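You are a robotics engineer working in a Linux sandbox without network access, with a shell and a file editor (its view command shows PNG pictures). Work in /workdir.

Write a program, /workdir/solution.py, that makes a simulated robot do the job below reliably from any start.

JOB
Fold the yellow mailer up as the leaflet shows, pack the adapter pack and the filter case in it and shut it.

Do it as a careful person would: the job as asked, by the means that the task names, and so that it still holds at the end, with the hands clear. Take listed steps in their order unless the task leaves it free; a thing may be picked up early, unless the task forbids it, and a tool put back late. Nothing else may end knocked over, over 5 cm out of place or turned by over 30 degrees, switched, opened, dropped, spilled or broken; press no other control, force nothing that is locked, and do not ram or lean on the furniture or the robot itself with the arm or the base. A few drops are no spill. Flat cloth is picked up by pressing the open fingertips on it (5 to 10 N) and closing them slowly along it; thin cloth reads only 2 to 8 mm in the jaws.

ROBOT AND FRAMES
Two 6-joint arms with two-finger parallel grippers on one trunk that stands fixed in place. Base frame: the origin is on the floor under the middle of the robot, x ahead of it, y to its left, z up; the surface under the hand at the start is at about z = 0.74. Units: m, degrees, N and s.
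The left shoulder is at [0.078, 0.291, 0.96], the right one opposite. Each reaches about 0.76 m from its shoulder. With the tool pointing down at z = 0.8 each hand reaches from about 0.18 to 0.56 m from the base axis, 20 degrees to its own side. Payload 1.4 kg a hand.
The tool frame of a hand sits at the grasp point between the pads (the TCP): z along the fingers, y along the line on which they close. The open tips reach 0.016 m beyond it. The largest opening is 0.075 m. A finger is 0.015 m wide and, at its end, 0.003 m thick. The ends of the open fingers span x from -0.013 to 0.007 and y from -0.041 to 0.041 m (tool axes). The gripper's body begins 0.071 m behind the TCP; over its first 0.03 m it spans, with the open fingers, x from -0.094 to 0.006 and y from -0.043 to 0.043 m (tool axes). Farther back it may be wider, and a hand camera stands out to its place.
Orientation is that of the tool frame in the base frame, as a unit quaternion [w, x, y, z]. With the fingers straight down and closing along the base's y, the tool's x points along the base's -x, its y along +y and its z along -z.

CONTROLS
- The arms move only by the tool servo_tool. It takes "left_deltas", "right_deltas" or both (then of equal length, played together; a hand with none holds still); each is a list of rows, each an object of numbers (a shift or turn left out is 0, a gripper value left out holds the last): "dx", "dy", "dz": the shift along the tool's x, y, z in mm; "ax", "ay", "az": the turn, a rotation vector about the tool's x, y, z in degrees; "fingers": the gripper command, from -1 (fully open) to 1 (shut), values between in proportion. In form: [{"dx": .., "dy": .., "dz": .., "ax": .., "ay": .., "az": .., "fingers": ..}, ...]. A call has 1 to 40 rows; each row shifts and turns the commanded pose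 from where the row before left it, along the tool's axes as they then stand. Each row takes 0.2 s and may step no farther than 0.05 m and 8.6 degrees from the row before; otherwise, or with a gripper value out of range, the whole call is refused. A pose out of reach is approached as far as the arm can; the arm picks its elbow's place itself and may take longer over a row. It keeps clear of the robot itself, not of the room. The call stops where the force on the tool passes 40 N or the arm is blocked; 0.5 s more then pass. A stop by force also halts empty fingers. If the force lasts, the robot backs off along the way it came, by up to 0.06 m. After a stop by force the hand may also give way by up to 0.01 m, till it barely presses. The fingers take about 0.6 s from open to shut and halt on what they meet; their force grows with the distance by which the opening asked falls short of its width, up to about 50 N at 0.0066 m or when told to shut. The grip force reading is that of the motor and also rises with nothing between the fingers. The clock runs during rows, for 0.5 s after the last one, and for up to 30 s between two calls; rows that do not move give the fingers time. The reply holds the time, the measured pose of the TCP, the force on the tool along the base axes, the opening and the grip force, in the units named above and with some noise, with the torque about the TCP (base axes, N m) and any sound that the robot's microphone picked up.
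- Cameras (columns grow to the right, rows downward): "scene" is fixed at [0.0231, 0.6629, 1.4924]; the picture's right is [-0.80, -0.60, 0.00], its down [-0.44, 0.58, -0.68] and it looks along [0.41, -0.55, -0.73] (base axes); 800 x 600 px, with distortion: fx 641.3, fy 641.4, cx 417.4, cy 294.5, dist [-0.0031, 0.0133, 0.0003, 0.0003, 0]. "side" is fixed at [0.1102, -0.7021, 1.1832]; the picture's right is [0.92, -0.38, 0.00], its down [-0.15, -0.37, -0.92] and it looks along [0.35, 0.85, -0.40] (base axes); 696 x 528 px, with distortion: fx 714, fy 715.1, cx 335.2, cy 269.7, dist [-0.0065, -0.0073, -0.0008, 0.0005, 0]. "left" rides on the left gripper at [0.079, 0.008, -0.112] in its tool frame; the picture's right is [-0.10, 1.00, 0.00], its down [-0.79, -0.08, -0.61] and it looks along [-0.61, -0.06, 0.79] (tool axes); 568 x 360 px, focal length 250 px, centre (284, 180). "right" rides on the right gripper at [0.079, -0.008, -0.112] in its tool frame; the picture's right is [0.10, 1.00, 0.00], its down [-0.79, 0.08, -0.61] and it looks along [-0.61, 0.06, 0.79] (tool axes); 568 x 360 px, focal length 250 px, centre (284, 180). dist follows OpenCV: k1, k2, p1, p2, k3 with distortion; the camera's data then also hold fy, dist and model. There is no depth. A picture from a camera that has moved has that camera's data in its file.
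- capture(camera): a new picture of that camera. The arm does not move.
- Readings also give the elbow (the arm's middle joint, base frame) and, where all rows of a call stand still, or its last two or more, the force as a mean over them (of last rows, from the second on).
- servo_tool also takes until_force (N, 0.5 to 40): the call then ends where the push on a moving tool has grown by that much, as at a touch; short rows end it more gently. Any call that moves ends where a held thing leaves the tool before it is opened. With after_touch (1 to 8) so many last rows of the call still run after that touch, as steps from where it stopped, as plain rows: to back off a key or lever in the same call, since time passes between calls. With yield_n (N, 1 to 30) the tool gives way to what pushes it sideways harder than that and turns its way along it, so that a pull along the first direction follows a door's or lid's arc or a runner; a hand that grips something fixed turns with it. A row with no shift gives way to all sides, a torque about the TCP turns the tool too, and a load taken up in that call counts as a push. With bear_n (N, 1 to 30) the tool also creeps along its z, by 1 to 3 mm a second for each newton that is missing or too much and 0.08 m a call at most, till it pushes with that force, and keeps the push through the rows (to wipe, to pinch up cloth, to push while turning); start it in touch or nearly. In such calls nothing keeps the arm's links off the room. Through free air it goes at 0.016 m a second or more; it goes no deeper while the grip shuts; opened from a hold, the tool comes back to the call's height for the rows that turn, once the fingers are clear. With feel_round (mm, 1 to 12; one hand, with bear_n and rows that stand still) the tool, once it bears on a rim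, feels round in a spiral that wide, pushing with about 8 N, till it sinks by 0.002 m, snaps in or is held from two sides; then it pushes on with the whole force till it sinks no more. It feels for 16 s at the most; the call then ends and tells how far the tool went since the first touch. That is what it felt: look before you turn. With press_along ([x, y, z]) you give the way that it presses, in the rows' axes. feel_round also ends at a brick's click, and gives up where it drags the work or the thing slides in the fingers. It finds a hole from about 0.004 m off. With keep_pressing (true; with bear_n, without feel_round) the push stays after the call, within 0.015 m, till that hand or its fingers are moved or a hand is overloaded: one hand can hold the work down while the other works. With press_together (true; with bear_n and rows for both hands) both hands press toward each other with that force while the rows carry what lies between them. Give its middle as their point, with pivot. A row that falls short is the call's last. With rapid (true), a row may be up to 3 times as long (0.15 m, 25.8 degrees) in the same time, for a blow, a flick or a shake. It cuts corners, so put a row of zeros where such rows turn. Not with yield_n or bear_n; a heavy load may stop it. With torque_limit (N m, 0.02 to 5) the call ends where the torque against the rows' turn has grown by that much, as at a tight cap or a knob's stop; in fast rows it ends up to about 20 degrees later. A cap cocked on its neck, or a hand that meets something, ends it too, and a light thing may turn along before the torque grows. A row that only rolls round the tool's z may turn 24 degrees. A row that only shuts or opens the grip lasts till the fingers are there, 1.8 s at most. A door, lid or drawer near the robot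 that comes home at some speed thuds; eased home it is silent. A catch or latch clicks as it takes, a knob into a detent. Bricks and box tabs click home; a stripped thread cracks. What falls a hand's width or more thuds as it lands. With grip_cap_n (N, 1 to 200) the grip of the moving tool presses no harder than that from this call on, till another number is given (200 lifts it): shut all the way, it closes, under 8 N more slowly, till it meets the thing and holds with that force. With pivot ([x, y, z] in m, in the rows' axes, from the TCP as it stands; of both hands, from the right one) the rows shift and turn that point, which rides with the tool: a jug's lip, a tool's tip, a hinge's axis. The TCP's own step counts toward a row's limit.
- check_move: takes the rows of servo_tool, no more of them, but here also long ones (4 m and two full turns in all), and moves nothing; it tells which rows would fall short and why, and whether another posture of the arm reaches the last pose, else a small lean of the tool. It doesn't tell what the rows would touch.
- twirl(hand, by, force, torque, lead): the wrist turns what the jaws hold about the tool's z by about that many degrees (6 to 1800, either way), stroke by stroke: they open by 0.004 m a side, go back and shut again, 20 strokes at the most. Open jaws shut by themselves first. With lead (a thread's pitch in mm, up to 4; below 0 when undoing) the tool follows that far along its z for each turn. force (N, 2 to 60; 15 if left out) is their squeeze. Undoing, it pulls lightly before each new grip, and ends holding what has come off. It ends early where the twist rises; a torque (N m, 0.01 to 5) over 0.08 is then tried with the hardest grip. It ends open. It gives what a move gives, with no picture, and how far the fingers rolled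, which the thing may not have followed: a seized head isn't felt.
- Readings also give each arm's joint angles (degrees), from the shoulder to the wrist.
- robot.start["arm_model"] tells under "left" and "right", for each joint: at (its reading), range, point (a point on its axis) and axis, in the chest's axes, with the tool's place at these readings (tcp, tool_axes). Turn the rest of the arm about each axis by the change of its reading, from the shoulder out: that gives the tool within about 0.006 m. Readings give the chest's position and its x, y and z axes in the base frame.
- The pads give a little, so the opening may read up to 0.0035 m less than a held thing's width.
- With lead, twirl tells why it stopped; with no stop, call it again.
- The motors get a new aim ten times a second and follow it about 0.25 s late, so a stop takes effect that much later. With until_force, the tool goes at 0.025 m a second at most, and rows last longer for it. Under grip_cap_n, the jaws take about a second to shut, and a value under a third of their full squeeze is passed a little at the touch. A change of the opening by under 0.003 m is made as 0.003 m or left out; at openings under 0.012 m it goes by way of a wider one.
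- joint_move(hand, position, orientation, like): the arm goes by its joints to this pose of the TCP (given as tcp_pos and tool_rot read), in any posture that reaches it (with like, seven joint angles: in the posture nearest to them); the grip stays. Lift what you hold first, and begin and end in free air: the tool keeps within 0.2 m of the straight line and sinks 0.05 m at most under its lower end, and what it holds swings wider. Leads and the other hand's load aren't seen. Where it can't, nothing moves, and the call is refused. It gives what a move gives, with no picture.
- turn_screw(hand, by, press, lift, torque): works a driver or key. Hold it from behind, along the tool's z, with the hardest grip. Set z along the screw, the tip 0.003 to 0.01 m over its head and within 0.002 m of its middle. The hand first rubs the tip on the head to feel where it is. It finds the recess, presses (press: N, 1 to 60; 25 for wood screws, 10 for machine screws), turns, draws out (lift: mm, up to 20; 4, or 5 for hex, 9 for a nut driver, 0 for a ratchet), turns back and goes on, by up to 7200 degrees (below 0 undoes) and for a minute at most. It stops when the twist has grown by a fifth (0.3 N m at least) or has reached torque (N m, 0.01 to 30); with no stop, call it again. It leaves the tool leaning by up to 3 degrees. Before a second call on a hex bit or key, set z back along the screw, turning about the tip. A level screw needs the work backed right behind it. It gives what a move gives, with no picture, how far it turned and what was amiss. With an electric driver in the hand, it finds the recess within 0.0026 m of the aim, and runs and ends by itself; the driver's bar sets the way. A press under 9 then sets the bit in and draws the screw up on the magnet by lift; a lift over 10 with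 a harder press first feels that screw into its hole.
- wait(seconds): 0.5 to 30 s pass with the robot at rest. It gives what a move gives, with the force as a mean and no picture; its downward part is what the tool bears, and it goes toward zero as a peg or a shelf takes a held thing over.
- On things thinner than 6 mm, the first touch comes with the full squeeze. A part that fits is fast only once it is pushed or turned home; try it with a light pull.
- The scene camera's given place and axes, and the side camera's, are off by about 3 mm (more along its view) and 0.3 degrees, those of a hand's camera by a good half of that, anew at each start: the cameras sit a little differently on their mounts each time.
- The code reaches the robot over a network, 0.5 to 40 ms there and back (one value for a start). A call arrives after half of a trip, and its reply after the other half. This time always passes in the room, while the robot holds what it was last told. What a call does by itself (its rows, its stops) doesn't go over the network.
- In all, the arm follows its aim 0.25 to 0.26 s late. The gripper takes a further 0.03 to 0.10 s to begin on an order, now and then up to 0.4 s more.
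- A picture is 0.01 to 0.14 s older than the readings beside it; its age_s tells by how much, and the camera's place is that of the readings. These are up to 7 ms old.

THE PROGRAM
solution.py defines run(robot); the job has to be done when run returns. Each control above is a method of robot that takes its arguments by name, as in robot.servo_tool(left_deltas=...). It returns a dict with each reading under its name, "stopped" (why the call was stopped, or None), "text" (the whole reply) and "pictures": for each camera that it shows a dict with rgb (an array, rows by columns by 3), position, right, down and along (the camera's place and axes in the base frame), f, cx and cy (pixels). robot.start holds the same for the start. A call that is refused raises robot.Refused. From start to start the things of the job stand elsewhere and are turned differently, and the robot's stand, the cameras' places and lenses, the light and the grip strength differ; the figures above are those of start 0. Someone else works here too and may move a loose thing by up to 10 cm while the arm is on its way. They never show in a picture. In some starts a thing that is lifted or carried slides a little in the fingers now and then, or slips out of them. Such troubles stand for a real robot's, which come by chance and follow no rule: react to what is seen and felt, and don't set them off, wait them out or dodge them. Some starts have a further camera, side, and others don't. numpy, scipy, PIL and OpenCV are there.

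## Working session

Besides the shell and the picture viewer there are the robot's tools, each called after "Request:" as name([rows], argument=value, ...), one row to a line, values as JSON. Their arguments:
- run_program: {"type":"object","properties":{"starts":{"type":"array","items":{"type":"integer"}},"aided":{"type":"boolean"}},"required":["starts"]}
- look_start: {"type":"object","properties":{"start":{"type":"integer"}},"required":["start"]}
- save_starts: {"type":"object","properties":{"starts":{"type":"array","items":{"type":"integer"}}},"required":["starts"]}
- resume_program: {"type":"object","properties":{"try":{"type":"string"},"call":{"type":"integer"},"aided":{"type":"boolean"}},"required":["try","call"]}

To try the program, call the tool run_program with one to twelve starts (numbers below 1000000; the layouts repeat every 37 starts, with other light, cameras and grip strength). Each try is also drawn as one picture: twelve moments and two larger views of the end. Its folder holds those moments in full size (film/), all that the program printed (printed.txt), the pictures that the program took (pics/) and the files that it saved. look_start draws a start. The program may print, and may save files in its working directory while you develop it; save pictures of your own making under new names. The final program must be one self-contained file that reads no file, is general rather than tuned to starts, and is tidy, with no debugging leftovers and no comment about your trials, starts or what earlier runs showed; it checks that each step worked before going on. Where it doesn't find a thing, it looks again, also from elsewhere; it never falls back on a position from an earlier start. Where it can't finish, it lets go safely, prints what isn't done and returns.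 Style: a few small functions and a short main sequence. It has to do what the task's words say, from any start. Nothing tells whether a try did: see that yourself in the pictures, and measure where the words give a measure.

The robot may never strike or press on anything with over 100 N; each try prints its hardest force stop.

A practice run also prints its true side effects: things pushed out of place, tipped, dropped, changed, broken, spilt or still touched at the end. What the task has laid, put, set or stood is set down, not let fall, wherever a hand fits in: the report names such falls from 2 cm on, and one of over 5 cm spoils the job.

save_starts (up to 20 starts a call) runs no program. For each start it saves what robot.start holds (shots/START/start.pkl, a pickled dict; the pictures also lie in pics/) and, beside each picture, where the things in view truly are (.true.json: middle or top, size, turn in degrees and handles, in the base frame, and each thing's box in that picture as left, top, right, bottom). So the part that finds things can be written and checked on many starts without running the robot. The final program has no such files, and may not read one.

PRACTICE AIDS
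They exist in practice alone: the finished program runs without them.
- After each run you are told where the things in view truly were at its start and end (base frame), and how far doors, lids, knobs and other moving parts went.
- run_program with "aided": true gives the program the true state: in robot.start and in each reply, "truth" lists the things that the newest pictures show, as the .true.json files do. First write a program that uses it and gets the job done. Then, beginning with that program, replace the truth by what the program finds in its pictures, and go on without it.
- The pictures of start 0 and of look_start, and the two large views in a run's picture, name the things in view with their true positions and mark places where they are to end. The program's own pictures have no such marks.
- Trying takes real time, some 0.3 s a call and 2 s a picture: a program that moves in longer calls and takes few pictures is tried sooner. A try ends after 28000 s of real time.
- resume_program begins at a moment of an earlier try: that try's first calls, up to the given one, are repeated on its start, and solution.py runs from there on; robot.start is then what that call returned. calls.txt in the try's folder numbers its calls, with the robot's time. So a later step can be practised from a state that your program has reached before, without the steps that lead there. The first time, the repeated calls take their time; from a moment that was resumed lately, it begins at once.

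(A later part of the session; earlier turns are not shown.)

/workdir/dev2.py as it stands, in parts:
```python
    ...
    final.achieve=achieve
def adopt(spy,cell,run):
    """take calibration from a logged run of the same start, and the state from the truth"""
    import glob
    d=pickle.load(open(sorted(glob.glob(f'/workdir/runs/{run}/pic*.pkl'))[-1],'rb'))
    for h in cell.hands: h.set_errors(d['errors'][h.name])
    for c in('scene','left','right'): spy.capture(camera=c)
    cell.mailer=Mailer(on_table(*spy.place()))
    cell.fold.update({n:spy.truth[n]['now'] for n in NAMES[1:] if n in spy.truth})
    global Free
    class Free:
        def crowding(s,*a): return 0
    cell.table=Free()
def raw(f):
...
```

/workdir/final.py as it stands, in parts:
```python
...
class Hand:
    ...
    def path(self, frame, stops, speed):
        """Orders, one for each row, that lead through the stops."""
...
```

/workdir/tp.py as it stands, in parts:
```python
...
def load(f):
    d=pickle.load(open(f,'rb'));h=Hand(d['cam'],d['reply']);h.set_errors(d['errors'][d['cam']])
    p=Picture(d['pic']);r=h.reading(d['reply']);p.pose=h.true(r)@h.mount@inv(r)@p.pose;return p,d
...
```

Request:
resume_program(try="113_start2964", call=141, aided=true)

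```text
start 2964: the program ran to its end; ended at 223 s after 0 calls; force stops 0; side effects: none; picture: runs/115_start2964/film.png
truly, at the start (base frame, m): yellow mailer middle [0.317, 0.136, 0.741], turned -151.0 degrees; adapter pack middle [0.286, -0.217, 0.753], turned 14.0 degrees; yellow mailer inside top [0.319, 0.133, 0.743], turned -151.0 degrees; filter case middle [0.308, -0.305, 0.752], turned 14.0 degrees; yellow mailer right lid wing middle [0.316, -0.064, 0.741], turned to 0.0 degrees (shut 90.0, open 0.0); goods tray middle [0.297, -0.261, 0.746], turned 14.0 degrees; yellow mailer right outer wall middle [0.214, 0.078, 0.741], turned to -0.0 degrees (shut 90.0, open 0.0); yellow mailer right wall top middle [0.184, 0.061, 0.741], turned to 0.0 degrees (shut 90.0, open 0.0); yellow mailer right back ear middle [0.264, 0.007, 0.741], turned to 0.0 degrees (shut 90.0, open 0.0); yellow mailer tuck flap middle [0.442, -0.085, 0.741], turned to -0.0 degrees (shut 90.0, open 0.0); yellow mailer right front ear middle [0.179, 0.157, 0.741], turned to -0.0 degrees (shut 90.0, open 0.0); yellow mailer back wall middle [0.36, 0.06, 0.741], turned to -0.0 degrees (shut 90.0, open 0.0); yellow mailer lid middle [0.402, -0.014, 0.741], turned to -0.0 degrees (shut 90.0, open 0.0); yellow mailer right inner wall middle [0.155, 0.045, 0.741], turned to 0.0 degrees (shut 90.0, open 0.0); yellow mailer front wall middle [0.275, 0.212, 0.741], turned to 0.0 degrees (shut 90.0, open 0.0); yellow mailer left outer wall middle [0.421, 0.194, 0.741], turned to -0.0 degrees (shut 90.0, open 0.0)
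truly, at the end (base frame, m): yellow mailer middle [0.369, 0.145, 0.742], turned -82.0 degrees; adapter pack middle [0.286, -0.217, 0.753], turned 14.0 degrees; yellow mailer inside top [0.373, 0.145, 0.743], turned -82.0 degrees; filter case middle [0.308, -0.305, 0.752], turned 14.0 degrees; yellow mailer left front ear middle [0.294, 0.245, 0.77], turned to -0.6 degrees (shut 90.0, open 0.0); yellow mailer right front ear middle [0.324, 0.028, 0.77], turned to -0.6 degrees (shut 90.0, open 0.0); yellow mailer right wall top middle [0.39, -0.006, 0.742], turned to 0.1 degrees (shut 90.0, open 0.0); yellow mailer right outer wall middle [0.386, 0.027, 0.742], turned to 0.0 degrees (shut 90.0, open 0.0); yellow mailer left outer wall middle [0.353, 0.263, 0.741], turned to -0.0 degrees (shut 90.0, open 0.0); yellow mailer left wall top middle [0.348, 0.296, 0.742], turned to 0.3 degrees (shut 90.0, open 0.0); yellow mailer right inner wall middle [0.395, -0.039, 0.742], turned to 0.1 degrees (shut 90.0, open 0.0); yellow mailer left inner wall middle [0.343, 0.329, 0.742], turned to 0.0 degrees (shut 90.0, open 0.0); yellow mailer front wall middle [0.309, 0.137, 0.771], turned to 82.3 degrees (shut 90.0, open 0.0); yellow mailer right back ear middle [0.469, 0.048, 0.742], turned to 0.4 degrees (shut 90.0, open 0.0); yellow mailer left back ear middle [0.439, 0.266, 0.742], turned to 0.6 degrees (shut 90.0, open 0.0); yellow mailer back wall middle [0.456, 0.157, 0.742], turned to 0.1 degrees (shut 90.0, open 0.0)
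truly, parts that move: yellow mailer right lid wing turns from 90 (shut) to 0 (open) degrees: 0 at the start, 0 to 0 on the way, 0 at the end; yellow mailer right outer wall turns from 90 (shut) to 0 (open) degrees: -0 at the start, -0 to -0 on the way, 0 at the end; yellow mailer right wall top turns from 90 (shut) to 0 (open) degrees: 0 at the start, 0 to 0.1 on the way, 0.1 at the end; yellow mailer right back ear turns from 90 (shut) to 0 (open) degrees: 0 at the start, 0 to 0.4 on the way, 0.4 at the end; yellow mailer tuck flap turns from 90 (shut) to 0 (open) degrees: -0 at the start, -0 to -0 on the way, -0 at the end; yellow mailer right front ear turns from 90 (shut) to 0 (open) degrees: -0 at the start, -0.6 to -0 on the way, -0.6 at the end; yellow mailer back wall turns from 90 (shut) to 0 (open) degrees: -0 at the start, -0 to 0.1 on the way, 0.1 at the end; yellow mailer lid turns from 90 (shut) to 0 (open) degrees: -0 at the start, -0 to -0 on the way, -0 at the end
ENDED AttributeError("Can't get attribute 'Free' on <module 'dev2' from '/workdir/dev2.py'>") ['begin:80', 'restore:25']
```

```bash
cd /workdir && d=$(ls -d runs/*_start2964 | tail -1); cut -c1-150 $d/log.txt | tail -17
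```

```text
(no output)
```

View /workdir/v/a.png

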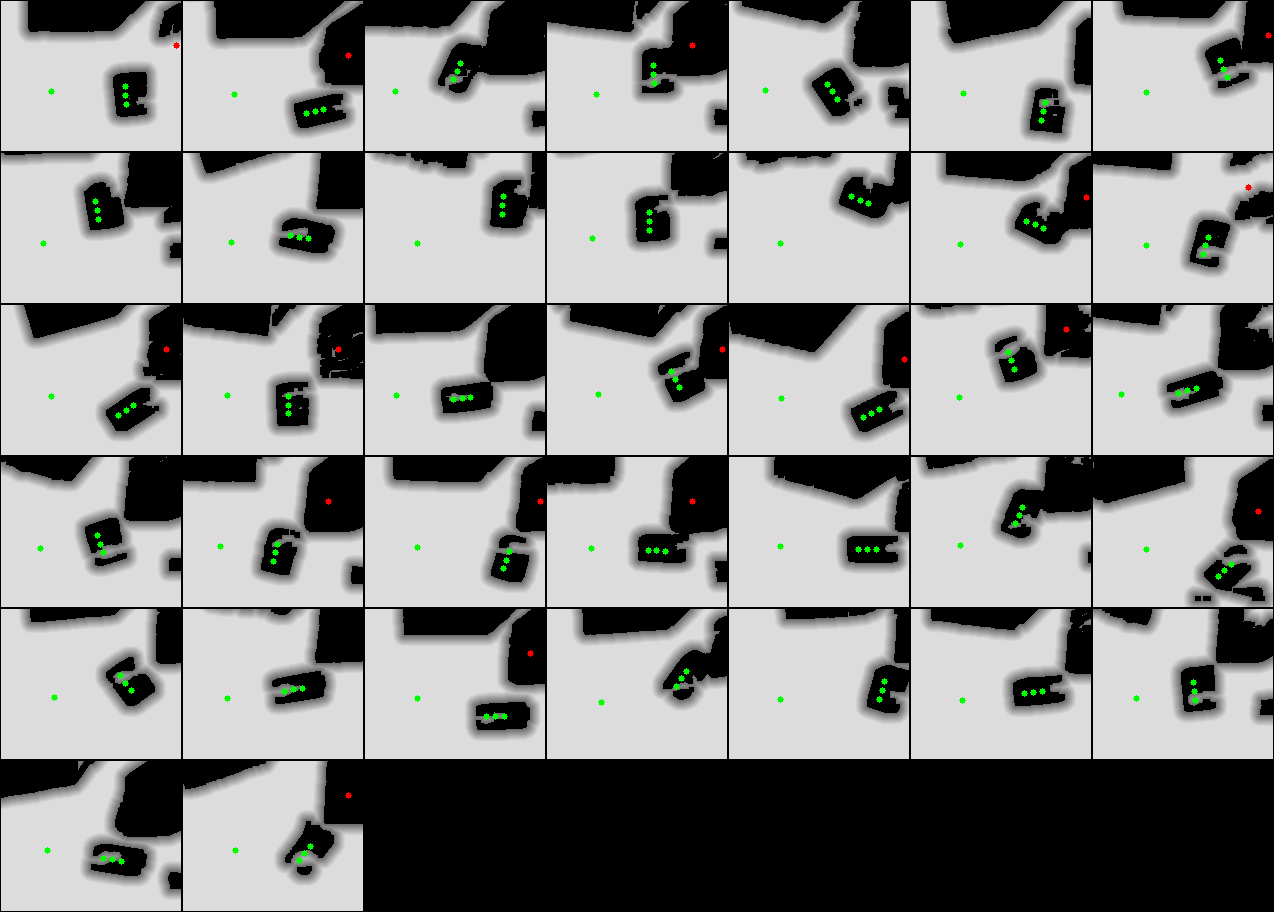

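```bash
cd /workdir && python - <<'EOF'
s=open('dev2.py').read()
s=s.replace('''    global Free
    class Free:
        def crowding(s,*a): return 0
''','').replace('def adopt(','''class Free:
    def crowding(s,*a): return 0
def adopt(''')
open('dev2.py','w').write(s)
EOF
python - <<'EOF'
import sys;sys.path.insert(0,'/workdir')
from dev2 import *
n=0
for f in os.listdir('marks'): pickle.load(open('marks/'+f,'rb'));n+=1
print(n,'ok')
EOF
rm v/a.png
```

```text
1445 ok
```

Request:
resume_program(try="113_start2964", call=141, aided=true)

```text
start 2964: the program ran to its end; ended at 261 s after 26 calls; force stops 1, the hardest at 40 N; side effects: mailer lid is still touched; mailer right inner is still touched; picture: runs/116_start2964/film.png
truly, at the start (base frame, m): yellow mailer middle [0.317, 0.136, 0.741], turned -151.0 degrees; adapter pack middle [0.286, -0.217, 0.753], turned 14.0 degrees; yellow mailer inside top [0.319, 0.133, 0.743], turned -151.0 degrees; filter case middle [0.308, -0.305, 0.752], turned 14.0 degrees; yellow mailer right lid wing middle [0.316, -0.064, 0.741], turned to 0.0 degrees (shut 90.0, open 0.0); goods tray middle [0.297, -0.261, 0.746], turned 14.0 degrees; yellow mailer right outer wall middle [0.214, 0.078, 0.741], turned to -0.0 degrees (shut 90.0, open 0.0); yellow mailer right wall top middle [0.184, 0.061, 0.741], turned to 0.0 degrees (shut 90.0, open 0.0); yellow mailer right back ear middle [0.264, 0.007, 0.741], turned to 0.0 degrees (shut 90.0, open 0.0); yellow mailer tuck flap middle [0.442, -0.085, 0.741], turned to -0.0 degrees (shut 90.0, open 0.0); yellow mailer right front ear middle [0.179, 0.157, 0.741], turned to -0.0 degrees (shut 90.0, open 0.0); yellow mailer back wall middle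 [0.36, 0.06, 0.741], turned to -0.0 degrees (shut 90.0, open 0.0); yellow mailer lid middle [0.402, -0.014, 0.741], turned to -0.0 degrees (shut 90.0, open 0.0); yellow mailer right inner wall middle [0.155, 0.045, 0.741], turned to 0.0 degrees (shut 90.0, open 0.0); yellow mailer front wall middle [0.275, 0.212, 0.741], turned to 0.0 degrees (shut 90.0, open 0.0); yellow mailer left outer wall middle [0.421, 0.194, 0.741], turned to -0.0 degrees (shut 90.0, open 0.0)
truly, at the end (base frame, m): yellow mailer middle [0.362, 0.146, 0.742], turned -80.0 degrees; adapter pack middle [0.286, -0.217, 0.753], turned 14.0 degrees; yellow mailer inside top [0.366, 0.147, 0.743], turned -80.0 degrees; filter case middle [0.308, -0.305, 0.752], turned 14.0 degrees; yellow mailer right inner wall middle [0.395, -0.037, 0.741], turned to 0.6 degrees (shut 90.0, open 0.0); yellow mailer right wall top middle [0.389, -0.005, 0.741], turned to -0.6 degrees (shut 90.0, open 0.0); yellow mailer tuck flap middle [0.298, 0.134, 0.896], turned to -15.1 degrees (shut 90.0, open 0.0); yellow mailer right outer wall middle [0.383, 0.029, 0.742], turned to -0.0 degrees (shut 90.0, open 0.0); yellow mailer right back ear middle [0.42, 0.045, 0.765], turned to 0.2 degrees (shut 90.0, open 0.0); yellow mailer lid middle [0.346, 0.143, 0.832], turned to 6.1 degrees (shut 90.0, open 0.0); yellow mailer right front ear middle [0.322, 0.027, 0.77], turned to -0.6 degrees (shut 90.0, open 0.0); yellow mailer left lid wing middle [0.328, 0.241, 0.832], turned to 0.4 degrees (shut 90.0, open 0.0); yellow mailer right lid wing middle [0.363, 0.045, 0.832], turned to 0.3 degrees (shut 90.0, open 0.0); yellow mailer front wall middle [0.302, 0.135, 0.771], turned to 82.0 degrees (shut 90.0, open 0.0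); yellow mailer left front ear middle [0.283, 0.243, 0.77], turned to -0.6 degrees (shut 90.0, open 0.0); yellow mailer back wall middle [0.4, 0.153, 0.766], turned to 126.1 degrees (shut 90.0, open 0.0)
truly, parts that move: yellow mailer right lid wing turns from 90 (shut) to 0 (open) degrees: 0 at the start, 0 to 0.3 on the way, 0.3 at the end; yellow mailer right outer wall turns from 90 (shut) to 0 (open) degrees: -0 at the start, -0.1 to 1.5 on the way, -0 at the end; yellow mailer right wall top turns from 90 (shut) to 0 (open) degrees: 0 at the start, -0.6 to 0.1 on the way, -0.6 at the end; yellow mailer right back ear turns from 90 (shut) to 0 (open) degrees: 0 at the start, 0 to 0.4 on the way, 0.2 at the end; yellow mailer tuck flap turns from 90 (shut) to 0 (open) degrees: -0 at the start, -31.8 to -0 on the way, -15.1 at the end; yellow mailer right front ear turns from 90 (shut) to 0 (open) degrees: -0 at the start, -0.6 to -0 on the way, -0.6 at the end; yellow mailer back wall turns from 90 (shut) to 0 (open) degrees: -0 at the start, -0.2 to 126.1 on the way, 126.1 at the end; yellow mailer lid turns from 90 (shut) to 0 (open) degrees: -0 at the start, -0.2 to 9.2 on the way, 6.1 at the end
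resumed at (1, 'fold the front wall') 141
  !STOP 144 raise_back_wall stopped in row 5 (left hand): the force on the tool passed its limit at 40 N (the readings are from
```

```bash
cd /workdir && d=$(ls -d runs/*_start2964 | tail -1); cut -c1-150 $d/log.txt | tail -17
```

```text
155 test:7 R[-7,186,-1][23,-26,23]w70F[2,0,20]  row=0 
156 test:10 L[64,24,199][3,-1,-2]w75F[8,2,-1]  bw=87 lid=3 tf=-7 row=1 riw=1 M=(371,145,8,3,1) 
157 test:12 capture  
158 test:12 capture  
[0.172, 0.3069, 1.2069] [0.224, -0.211, 1.1648] [-3.4, 20.4, 0.0, 100.7, 42.2, 40.2, 8.0]
159 test:10 L[20,27,195][8,1,-1]w75F[6,2,1]  bw=98 tf=-14 row=2 M=(362,146,10,3,1) 
160 test:12 capture  
161 test:12 capture  
[0.1331, 0.3038, 1.2191] [0.224, -0.211, 1.1648] [-3.1, 11.5, 0.0, 112.9, 39.0, 40.3, 7.9]
162 test:10 L[-26,26,179][9,0,0]w74F[4,4,2]  bw=115 lid=2 tf=-32 row=1 M=(362,146,10,2,1) 
163 test:12 capture rwt=-1 
164 test:12 capture  
[0.0992, 0.302, 1.223] [0.224, -0.212, 1.1651] [-2.3, 4.1, 0.0, 125.5, 34.1, 40.3, 8.8]
165 test:10 L[-60,25,160][3,-1,-1]w75F[-2,-1,-1]  bw=126 lid=6 tf=-15 row=0 M=(362,146,10,1,0) 
166 test:12 capture  
167 test:12 capture  
[0.083, 0.3008, 1.224] [0.224, -0.212, 1.1651] [-1.3, 0.8, 0.0, 133.9, 30.6, 41.1, 11.7]
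```

View /workdir/v/a.png

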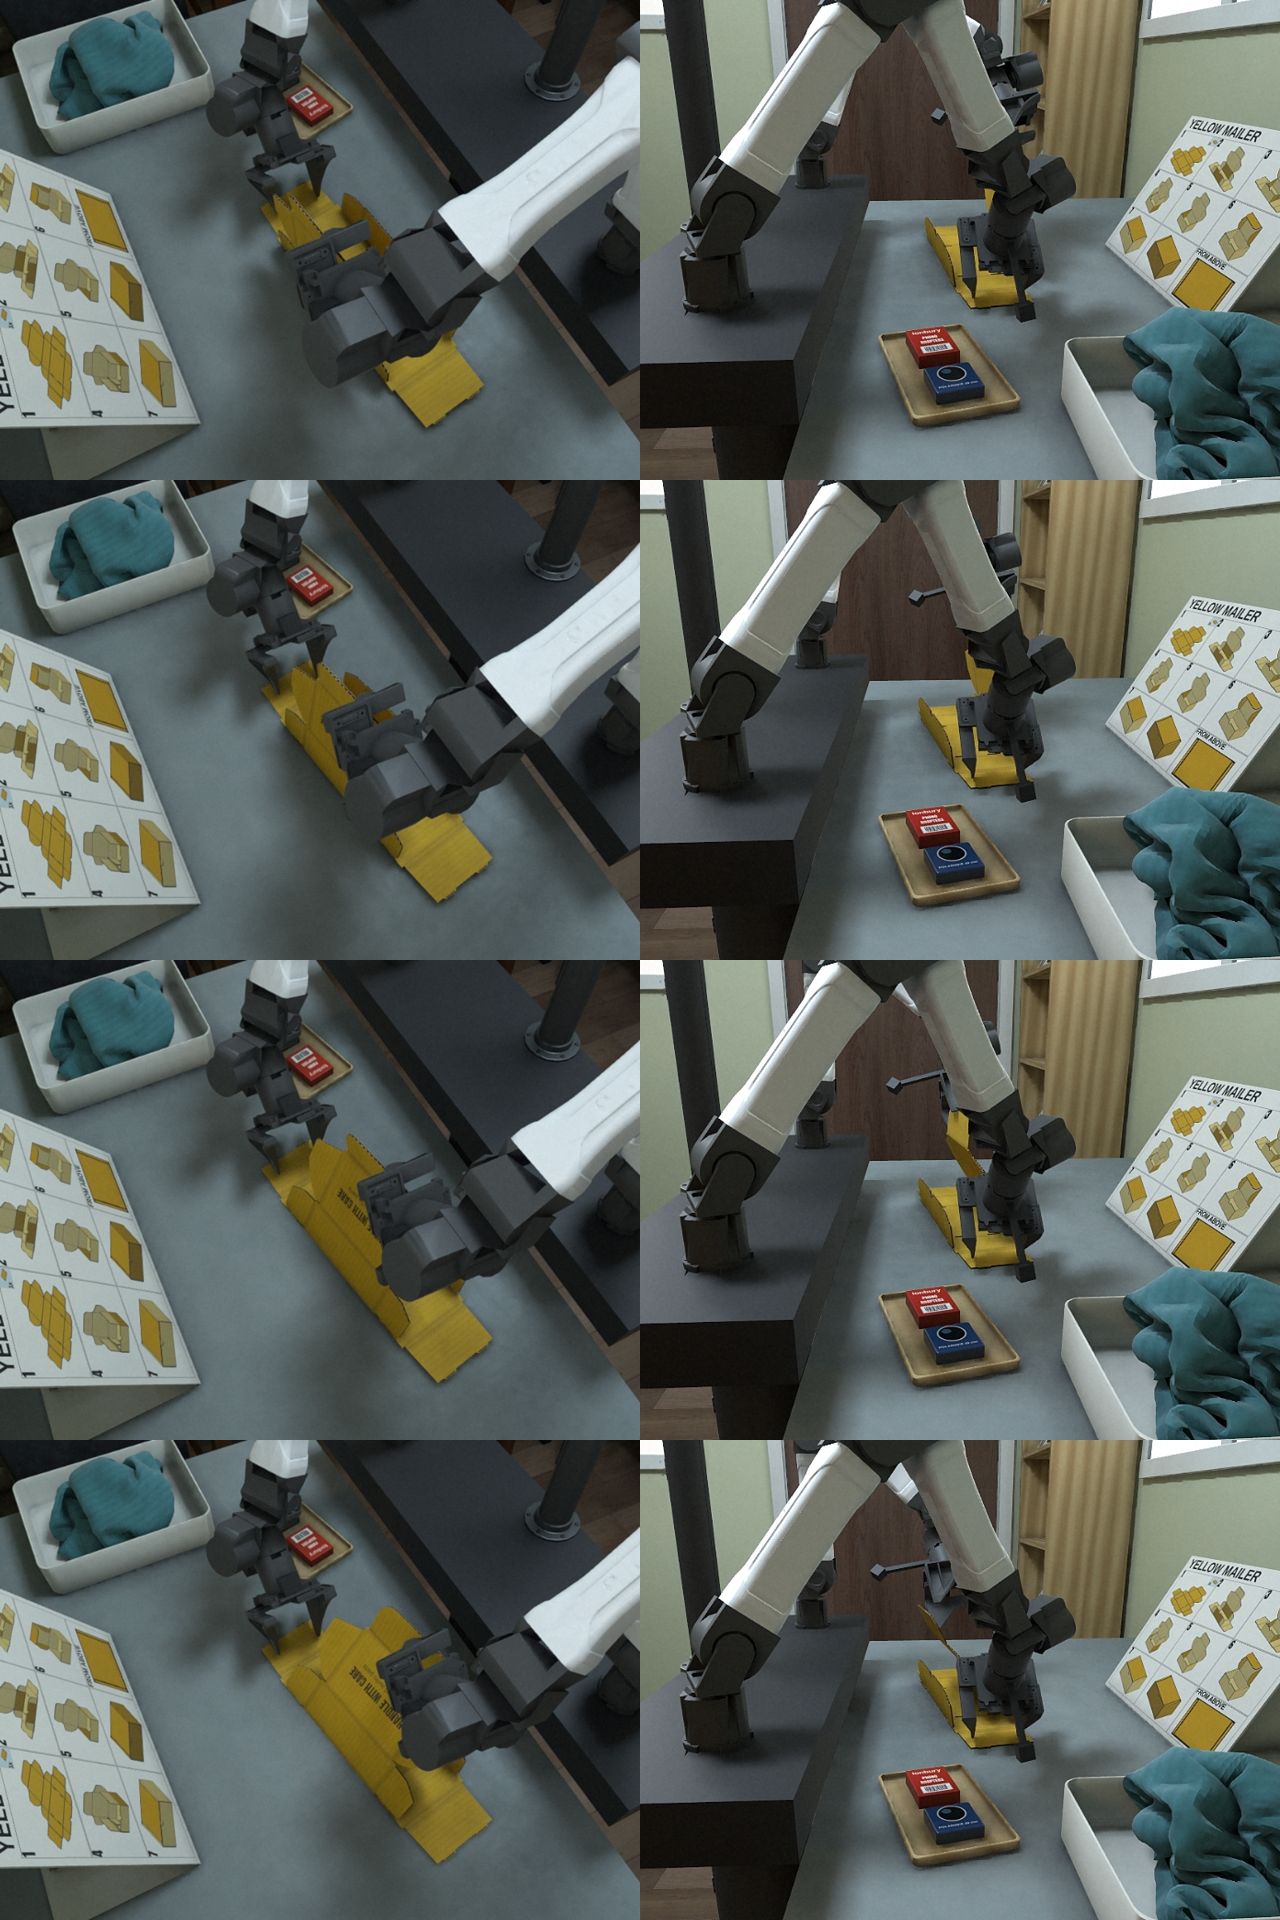

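```bash
cd /workdir; cat src/f_fold.py
```

```text
# ---------------------------------------------------------------- walls and ears
# A crease springs back by some 60 degrees, so each is bent well past square and held there a while.

ON_SIDE_FLAP = at(0, 185, CARD, -85, 42, 0, 70, 0, 25)
EARS = [f'{side} {end} ear' for side in ('left', 'right') for end in ('front', 'back')]
EAR_ANGLE = 78.5


def beyond(angle, angles):
    return [a for a in angles if a > angle] or angles[-1:]


def lift_off(cell, hand, stop):
    cell.move({hand: [above(stop, 0), above(stop, 100)]})


def catch_front_wall(cell):
    """Pin the floor with one finger, hook the front wall's edge with the other and roll the hand."""
    hand, stop = cell.left, at(-46, 25, CARD, -90, 0, 0, OPEN, 1, 12)
    park(cell, cell.right)
    stop[2] = press(cell, hand, stop, 45) + 0.5
    cell.move({hand: [changed(stop, roll=2)] * 2}, speed=50)
    cell.move({hand: [changed(stop, roll=2, gap=gap) for gap in [66] * 4 + [62] * 6]}, grip_cap_n=5)
    for squeeze, angles in ((6, (-1, 1, 3)), (12, (3, 7, 12, 17, 22, 27))):
        cell.move({hand: [changed(stop, roll=-a, push=24, gap=58) for a in angles]}, grip_cap_n=squeeze, may_slip=True)
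    cell.move({hand: [changed(stop, roll=-27, push=20)] * 2 + [above(changed(stop, roll=-27), z) for z in (28, 60)]},
              grip_cap_n=200, may_slip=True)
    cell.fold['front wall'] = 10


def fold_front_wall(cell):
    """One hand holds the floor down, a finger of the other goes under the raised wall and takes it over."""
    def under_wall(angle, force=3):
        x, z = (-56.5, CARD / 2) + 61 * way(180 - angle) - depth * way(180 - max(angle, 70))
        fx, fz = force * way(90 - angle) - 5 * max(way(angle)[0], 0) * way(180 - angle)
        return at(x, 25, z, -90, 0, 6, 60, -1, -fz, fx)

    rest, hold = cell.fold['front wall'], at(25, 50, CARD, 0, 10, -40, 0, 0, 22)
    depth = min(10, 61 * way(rest)[1] - 2)
    start = above(under_wall(rest), 0)
    cell.move({cell.right: [above(hold, 100)], cell.left: [changed(above(start, 48), x=-128)]})
    press(cell, cell.right, hold)
    sweep = [under_wall(a) for a in [rest, rest + 5] + beyond(rest + 10, list(range(30, 136, 15)))]
    cell.move({cell.left: [changed(above(start, 18), x=-130), changed(start, x=-125), start] + sweep
               + [under_wall(145, 10)]}, speed=80)
    cell.wait(15)
    cell.move({cell.left: [under_wall(a) for a in (120, 100, 80)] + [changed(start, x=-75, z=90)]})
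    lift_off(cell, cell.right, hold)
    cell.fold['front wall'] = 85


def under_lid(angle, force=1.2):
    """A finger of the open hand under the lid's edge, as lid and back wall rise together."""
    turns = np.interp(angle, [30, 90], [15, 0]), np.interp(angle, [60, 148], [14, 5]), np.interp(angle, [30, 90], [-59, -50])
    x, z = (56.5, CARD / 2) + 190 * way(angle) + (2 + 8 * way(angle)[1]) * way(angle - 90)
    fx, fz = force * way(angle + 90)
    return changed(behind(at(x, 72.7, z, *turns, OPEN, 1), -30), push=-fz, fx=fx)


def behind_back_wall(angle, force, radius=55):
    x, z = (56.5, CARD / 2) + radius * way(angle) + 5 * way(angle - 90)
    fx, fz = force * way(angle + 90)
    return at(x, 55, z, 0, 5, -50, OPEN, 1, -fz, fx)


def raise_back_wall(cell):
    """One hand tips the blank up by its front wall, so that the other gets under the lid and raises it."""
    left, right = cell.hands
    astride, under, hold = astride_front_wall(cell, 52), under_lid(8, 0), at(-20, 78, CARD, -105, 40, 10, 0, 0, 20)

    def held(tilt, height):
        return above(on_front_wall(0, tilt, 52), height)

    cell.move({right: [changed(above(astride, 70), y=90), above(astride, 40), astride],
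               left: [at(130, 200, 120, 10, 20, -50, OPEN, 1), changed(under, y=92, z=30)]})
    cell.move({right: [held(5, 0)] * 4 + [held(45, 50)]}, grip_cap_n=25)
    cell.move({left: [changed(under, y=90), under]}, speed=80)
    cell.move({right: [held(10, 15), held(5, 0), astride, astride, above(astride, 50)]}, may_slip=True)
    cell.move({right: [changed(hold, x=-45, y=120, z=85, push=0)]})
    press(cell, right, hold, 60)
    cell.move({left: [under_lid(a) for a in (10, 20, 35, 50, 65, 80, 95, 104)]}, speed=160)
    cell.wait(4)
    cell.move({left: [under_lid(a) for a in (90, 75, 60, 45, 35)]})
    cell.move({right: [above(hold, 0), above(hold, 10), above(ON_SIDE_FLAP, 15)]})
    cell.fold['back wall'] = 45


def fold_back_wall(cell):
    left, right = cell.hands
    if cell.fold['back wall'] < 25:
        raise_back_wall(cell)
    else:
        under = under_lid(cell.fold['back wall'] - 15, 0)
        cell.move({left: [at(40, 200, 150, 0, 10, -50, OPEN, 1), changed(under, y=170), under], right: [above(ON_SIDE_FLAP, 60)]})
    press(cell, right, ON_SIDE_FLAP, 10)
    cell.move({left: [under_lid(a) for a in beyond(cell.fold['back wall'] - 1, [45, 60, 75, 90, 105, 120, 130])]
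               + [behind_back_wall(126, 2, 100), behind_back_wall(126, 3)]}, speed=160)
    cell.move({left: [behind_back_wall(*a) for a in ((135, 5), (145, 11), (154, 14))]}, speed=80)
    cell.wait(15)
    cell.move({left: [behind_back_wall(*a) for a in ((145, 8), (130, 3), (110, 1), (90, 0))]}, speed=160)
    cell.move({left: [at(95, 70, 56, 0, 0, -50, OPEN, 1), at(95, 160, 56, 0, 0, -50, 30, 1),
                      at(70, 175, 60, 0, 10, -50, 0, 1), at(0, 175, 90, 0, 20, -50, 0, 1)]})
    lift_off(cell, right, ON_SIDE_FLAP)
    cell.fold.update({'back wall': 92, 'left back ear': -25, 'right back ear': -25})


def fold_next_wall(cell):
    """The front wall comes first, and again if it has sagged before the back wall is up."""
    if cell.fold['front wall'] > 78 or cell.fold['back wall'] >= 25:
        fold_back_wall(cell)
    elif cell.fold['front wall'] > 7:
        fold_front_wall(cell)
    else:
        catch_front_wall(cell)


def behind_flap(crease, angle, force=0, back=0):
    """The shut fingers behind an upright flap that swings inwards about the crease at (x, y, z)."""
    end = np.sign(crease[0])
    out, inward = way(90 + end * angle), way(90 + end * (angle + 90))
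    if end > 0:
        yaw, pitch, clear = np.interp(angle, [0, 90, 142], [5, 15, 35]), np.interp(angle, [90, 142], [5, 0]), 5
    else:
        yaw, pitch = np.interp(angle, [0, 45, 110], [-22, -15, 15]), np.interp(angle, [110, 142], [18, 10])
        clear = np.interp(angle, [0, 90], [12, 4])
    x, y = crease[:2] + (43 if crease[2] < 60 else 40) * out - (clear + back) * inward
    return at(x, y, crease[2], yaw, pitch, -58, 0, 0, 0, *(force * inward))


def fold_ear(cell, hand, name):
    """Push an ear over low down, so that its wall stays up; a wall that leans lifts the ear's lower edge."""
    crease = ((57, 85, np.interp(cell.fold['back wall'], [70, 94], [22, 14])) if 'back' in name else
              (-57, 85, np.interp(cell.fold['front wall'], [60, 79], [28, 13])))
    rest = cell.fold[name]
    start = behind_flap(crease, rest, back=18)
    cell.move({hand: [changed(start, x=0 if 'back' in name else -50, y=170, z=70), changed(start, y=160, z=40)]})
    angles = [rest] + beyond(rest, [10, 35, 60, 90, 115, 140])
    cell.move({hand: [changed(start, y=150), start] + [behind_flap(crease, a, 2.2) for a in angles]}, speed=80)
    cell.wait(10)
    cell.move({hand: [behind_flap(crease, 115, 0.5), behind_flap(crease, 90), behind_flap(crease, 70),
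                      changed(behind_flap(crease, 70), x=crease[0] / 3, y=140, z=50)]}, speed=120)
    cell.fold[name] = 85


def right_back_wall(cell, hand):
    """Nudge the back wall upright from behind."""
    clear = at(90, 65, 48, 0, 0, -55)
    cell.move({hand: [changed(clear, x=20, y=165), changed(clear, y=165), clear]})
    cell.move({hand: [changed(clear, x=70)] + [changed(clear, x=59, fx=-1)] * 3}, speed=60)
    cell.move({hand: [clear, changed(clear, y=165), at(0, 175, 90, 0, 20, -50)]})


def ears_at(cell, hand):
    return min(cell.fold[name] for name in EARS if hand.name in name)


def fold_ears(cell, hand):
    """An ear that stands out over the side flap would pin that down, so such a one is folded again."""
    press(cell, cell.other(hand), ON_SIDE_FLAP, 60)
    for name in (f'{hand.name} back ear', f'{hand.name} front ear'):
        if cell.fold[name] < EAR_ANGLE:
            fold_ear(cell, hand, name)
    if hand is cell.left:
        right_back_wall(cell, hand)
    lift_off(cell, cell.other(hand), ON_SIDE_FLAP)


# ---------------------------------------------------------------- the double side walls

def under_side(angle, force=1):
    y, z = (88.2, CARD / 2) + 100 * way(angle) + 3 * way(angle - 90)
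    fy, fz = force * way(angle + 90)
    return at(np.interp(angle, [10, 90], [0, -12]), y, z, 0, np.interp(angle, [10, 90], [25, 38]), -50, 0, -1, -fz, 0, fy)


def astride_side(inner, outer, push=0, fy=0, x=-12, pitch=38):
    """The two fingertips at these places (y, z), inside and outside a side wall."""
    dy, dz = np.subtract(outer, inner) / (1, way(pitch)[0])
    return at(x, *inner, 0, pitch, np.degrees(np.arctan2(dz, dy)), np.hypot(dy, dz), -1, push, 0, fy)


def on_side(z, gap=0, push=0, y=90):
    """The hand over a side wall, with its outer finger at y."""
    return at(0, y, z, 0, 35, 0, gap, 1, push)


def tip_up_by_front(cell, hand):
    """The other hand lifts the mailer by its front wall; this one gets under its side flap."""
    holder, astride, down = cell.other(hand), astride_front_wall(cell), on_front_wall(0)
    cell.move({holder: [changed(above(astride, 70), y=90), above(astride, 40), astride], hand: BESIDE_FLAP})
    before = cell.tip(holder)
    cell.move({holder: [on_front_wall(0, 7)] * 4 + [above(on_front_wall(0, 32), 60)]}, grip_cap_n=200)
    cell.move({hand: UNDER_FLAP}, speed=120)
    cell.move({holder: [above(on_front_wall(0, 10), 15), down, down], hand: [under_side(10, 0)]}, speed=100)
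    cell.move({holder: [changed(down, push=14, fy=-2)] * 2}, speed=50)
    dx, dy = ((cell.tip(holder) - down - before + astride) * holder.mirror)[:2]
    cell.mailer.frame = cell.mailer.frame @ pose((dx, dy, 0))


def tip_up_by_side(cell, hand):
    """The other hand tips the mailer by its finished side wall; this one gets under its side flap."""
    def held(tilt, z):
        return carried(on_side(z, y=86), about((0, 90, 0), X, -tilt))

    holder = cell.other(hand)
    cell.move({holder: OFF_SIDE[::-1], hand: BESIDE_FLAP})
    cell.move({holder: [held(0, 17)] * 4}, grip_cap_n=200)
    cell.move({holder: [held(15, 17)] * 2}, speed=100)
    cell.move({hand: UNDER_FLAP}, speed=120)
    cell.move({holder: [held(-3, 15)] * 3, hand: [under_side(10, 0)]}, speed=100)
    cell.move({holder: [changed(held(-3, 15), push=16)] * 2}, speed=50)


BESIDE_FLAP = [at(-20, 200, 110, 0, 25, -50, 0, -1), changed(under_side(10, 0), y=238, z=40)]
UNDER_FLAP = [changed(under_side(10, 0), y=230, z=30), changed(under_side(10, 0), z=30)]
OFF_SIDE = [on_side(17, 26, y=98), changed(on_side(105, 26, y=98), x=-25)]
OFF_FRONT = [on_front_wall(40), above(on_front_wall(40), 45), changed(above(on_front_wall(40), 70), y=90)]


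def roll_side(cell, hand):
    """Raise the side flap, roll it over the ears, squeeze it and press its tabs home. True once they click."""
    clicks = cell.clicks
    cell.move({hand: [under_side(a) for a in (20, 35, 50)] + [changed(under_side(a), gap=OPEN) for a in (65, 80, 92)]}, speed=120)
    for stops in ([((86, 103), (130, 52)), ((74, 98), (108, 48), 0, -2), ((64, 84), (90, 46), 0, -3)],
                  [((69, 70), (90, 45), 3, -3), ((69, 61), (90, 42), 5, -3)],
                  [((63, 48), (90, 39), 3, -2, -8), ((62, 38), (90, 38), 2, -1, -4, 36)]):
        cell.move({hand: [astride_side(*stop) for stop in stops]}, speed=60, may_slip=True)
    cell.move({hand: [on_side(17, 30)]}, speed=50, may_slip=True)
    for squeeze, push in ((6, 14), (10, 20), (16, 26)):
        cell.move({hand: [on_side(19)] * 4}, speed=50, may_slip=True, grip_cap_n=200)
        cell.mailer.frame = cell.mailer.frame @ pose((0, hand.s * (cell.tip(hand, 1)[1] - 90), 0))
        cell.move({hand: [on_side(19)] * 3 + [on_side(15, push=push)] * 3}, speed=50, may_slip=True, grip_cap_n=squeeze)
        if cell.clicks > clicks:
            return True
        cell.move({hand: [on_side(19, 14)] * 2}, speed=50, may_slip=True)
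    return False


def fold_side(cell, hand):
    holder = cell.other(hand)
    by_side = holder.name in cell.locked
    (tip_up_by_side if by_side else tip_up_by_front)(cell, hand)
    if roll_side(cell, hand):
        cell.locked.add(hand.name)
    for one, stops in ((hand, OFF_SIDE + [changed(OFF_SIDE[1], y=160)]), (holder, OFF_SIDE if by_side else OFF_FRONT)):
        cell.move({one: stops[:1] * 3}, may_slip=True)
        cell.move({one: stops}, may_slip=True)
    cell.fold.update({name: angle for name, angle in BOX.items() if hand.name in name or name in WALLS})
```

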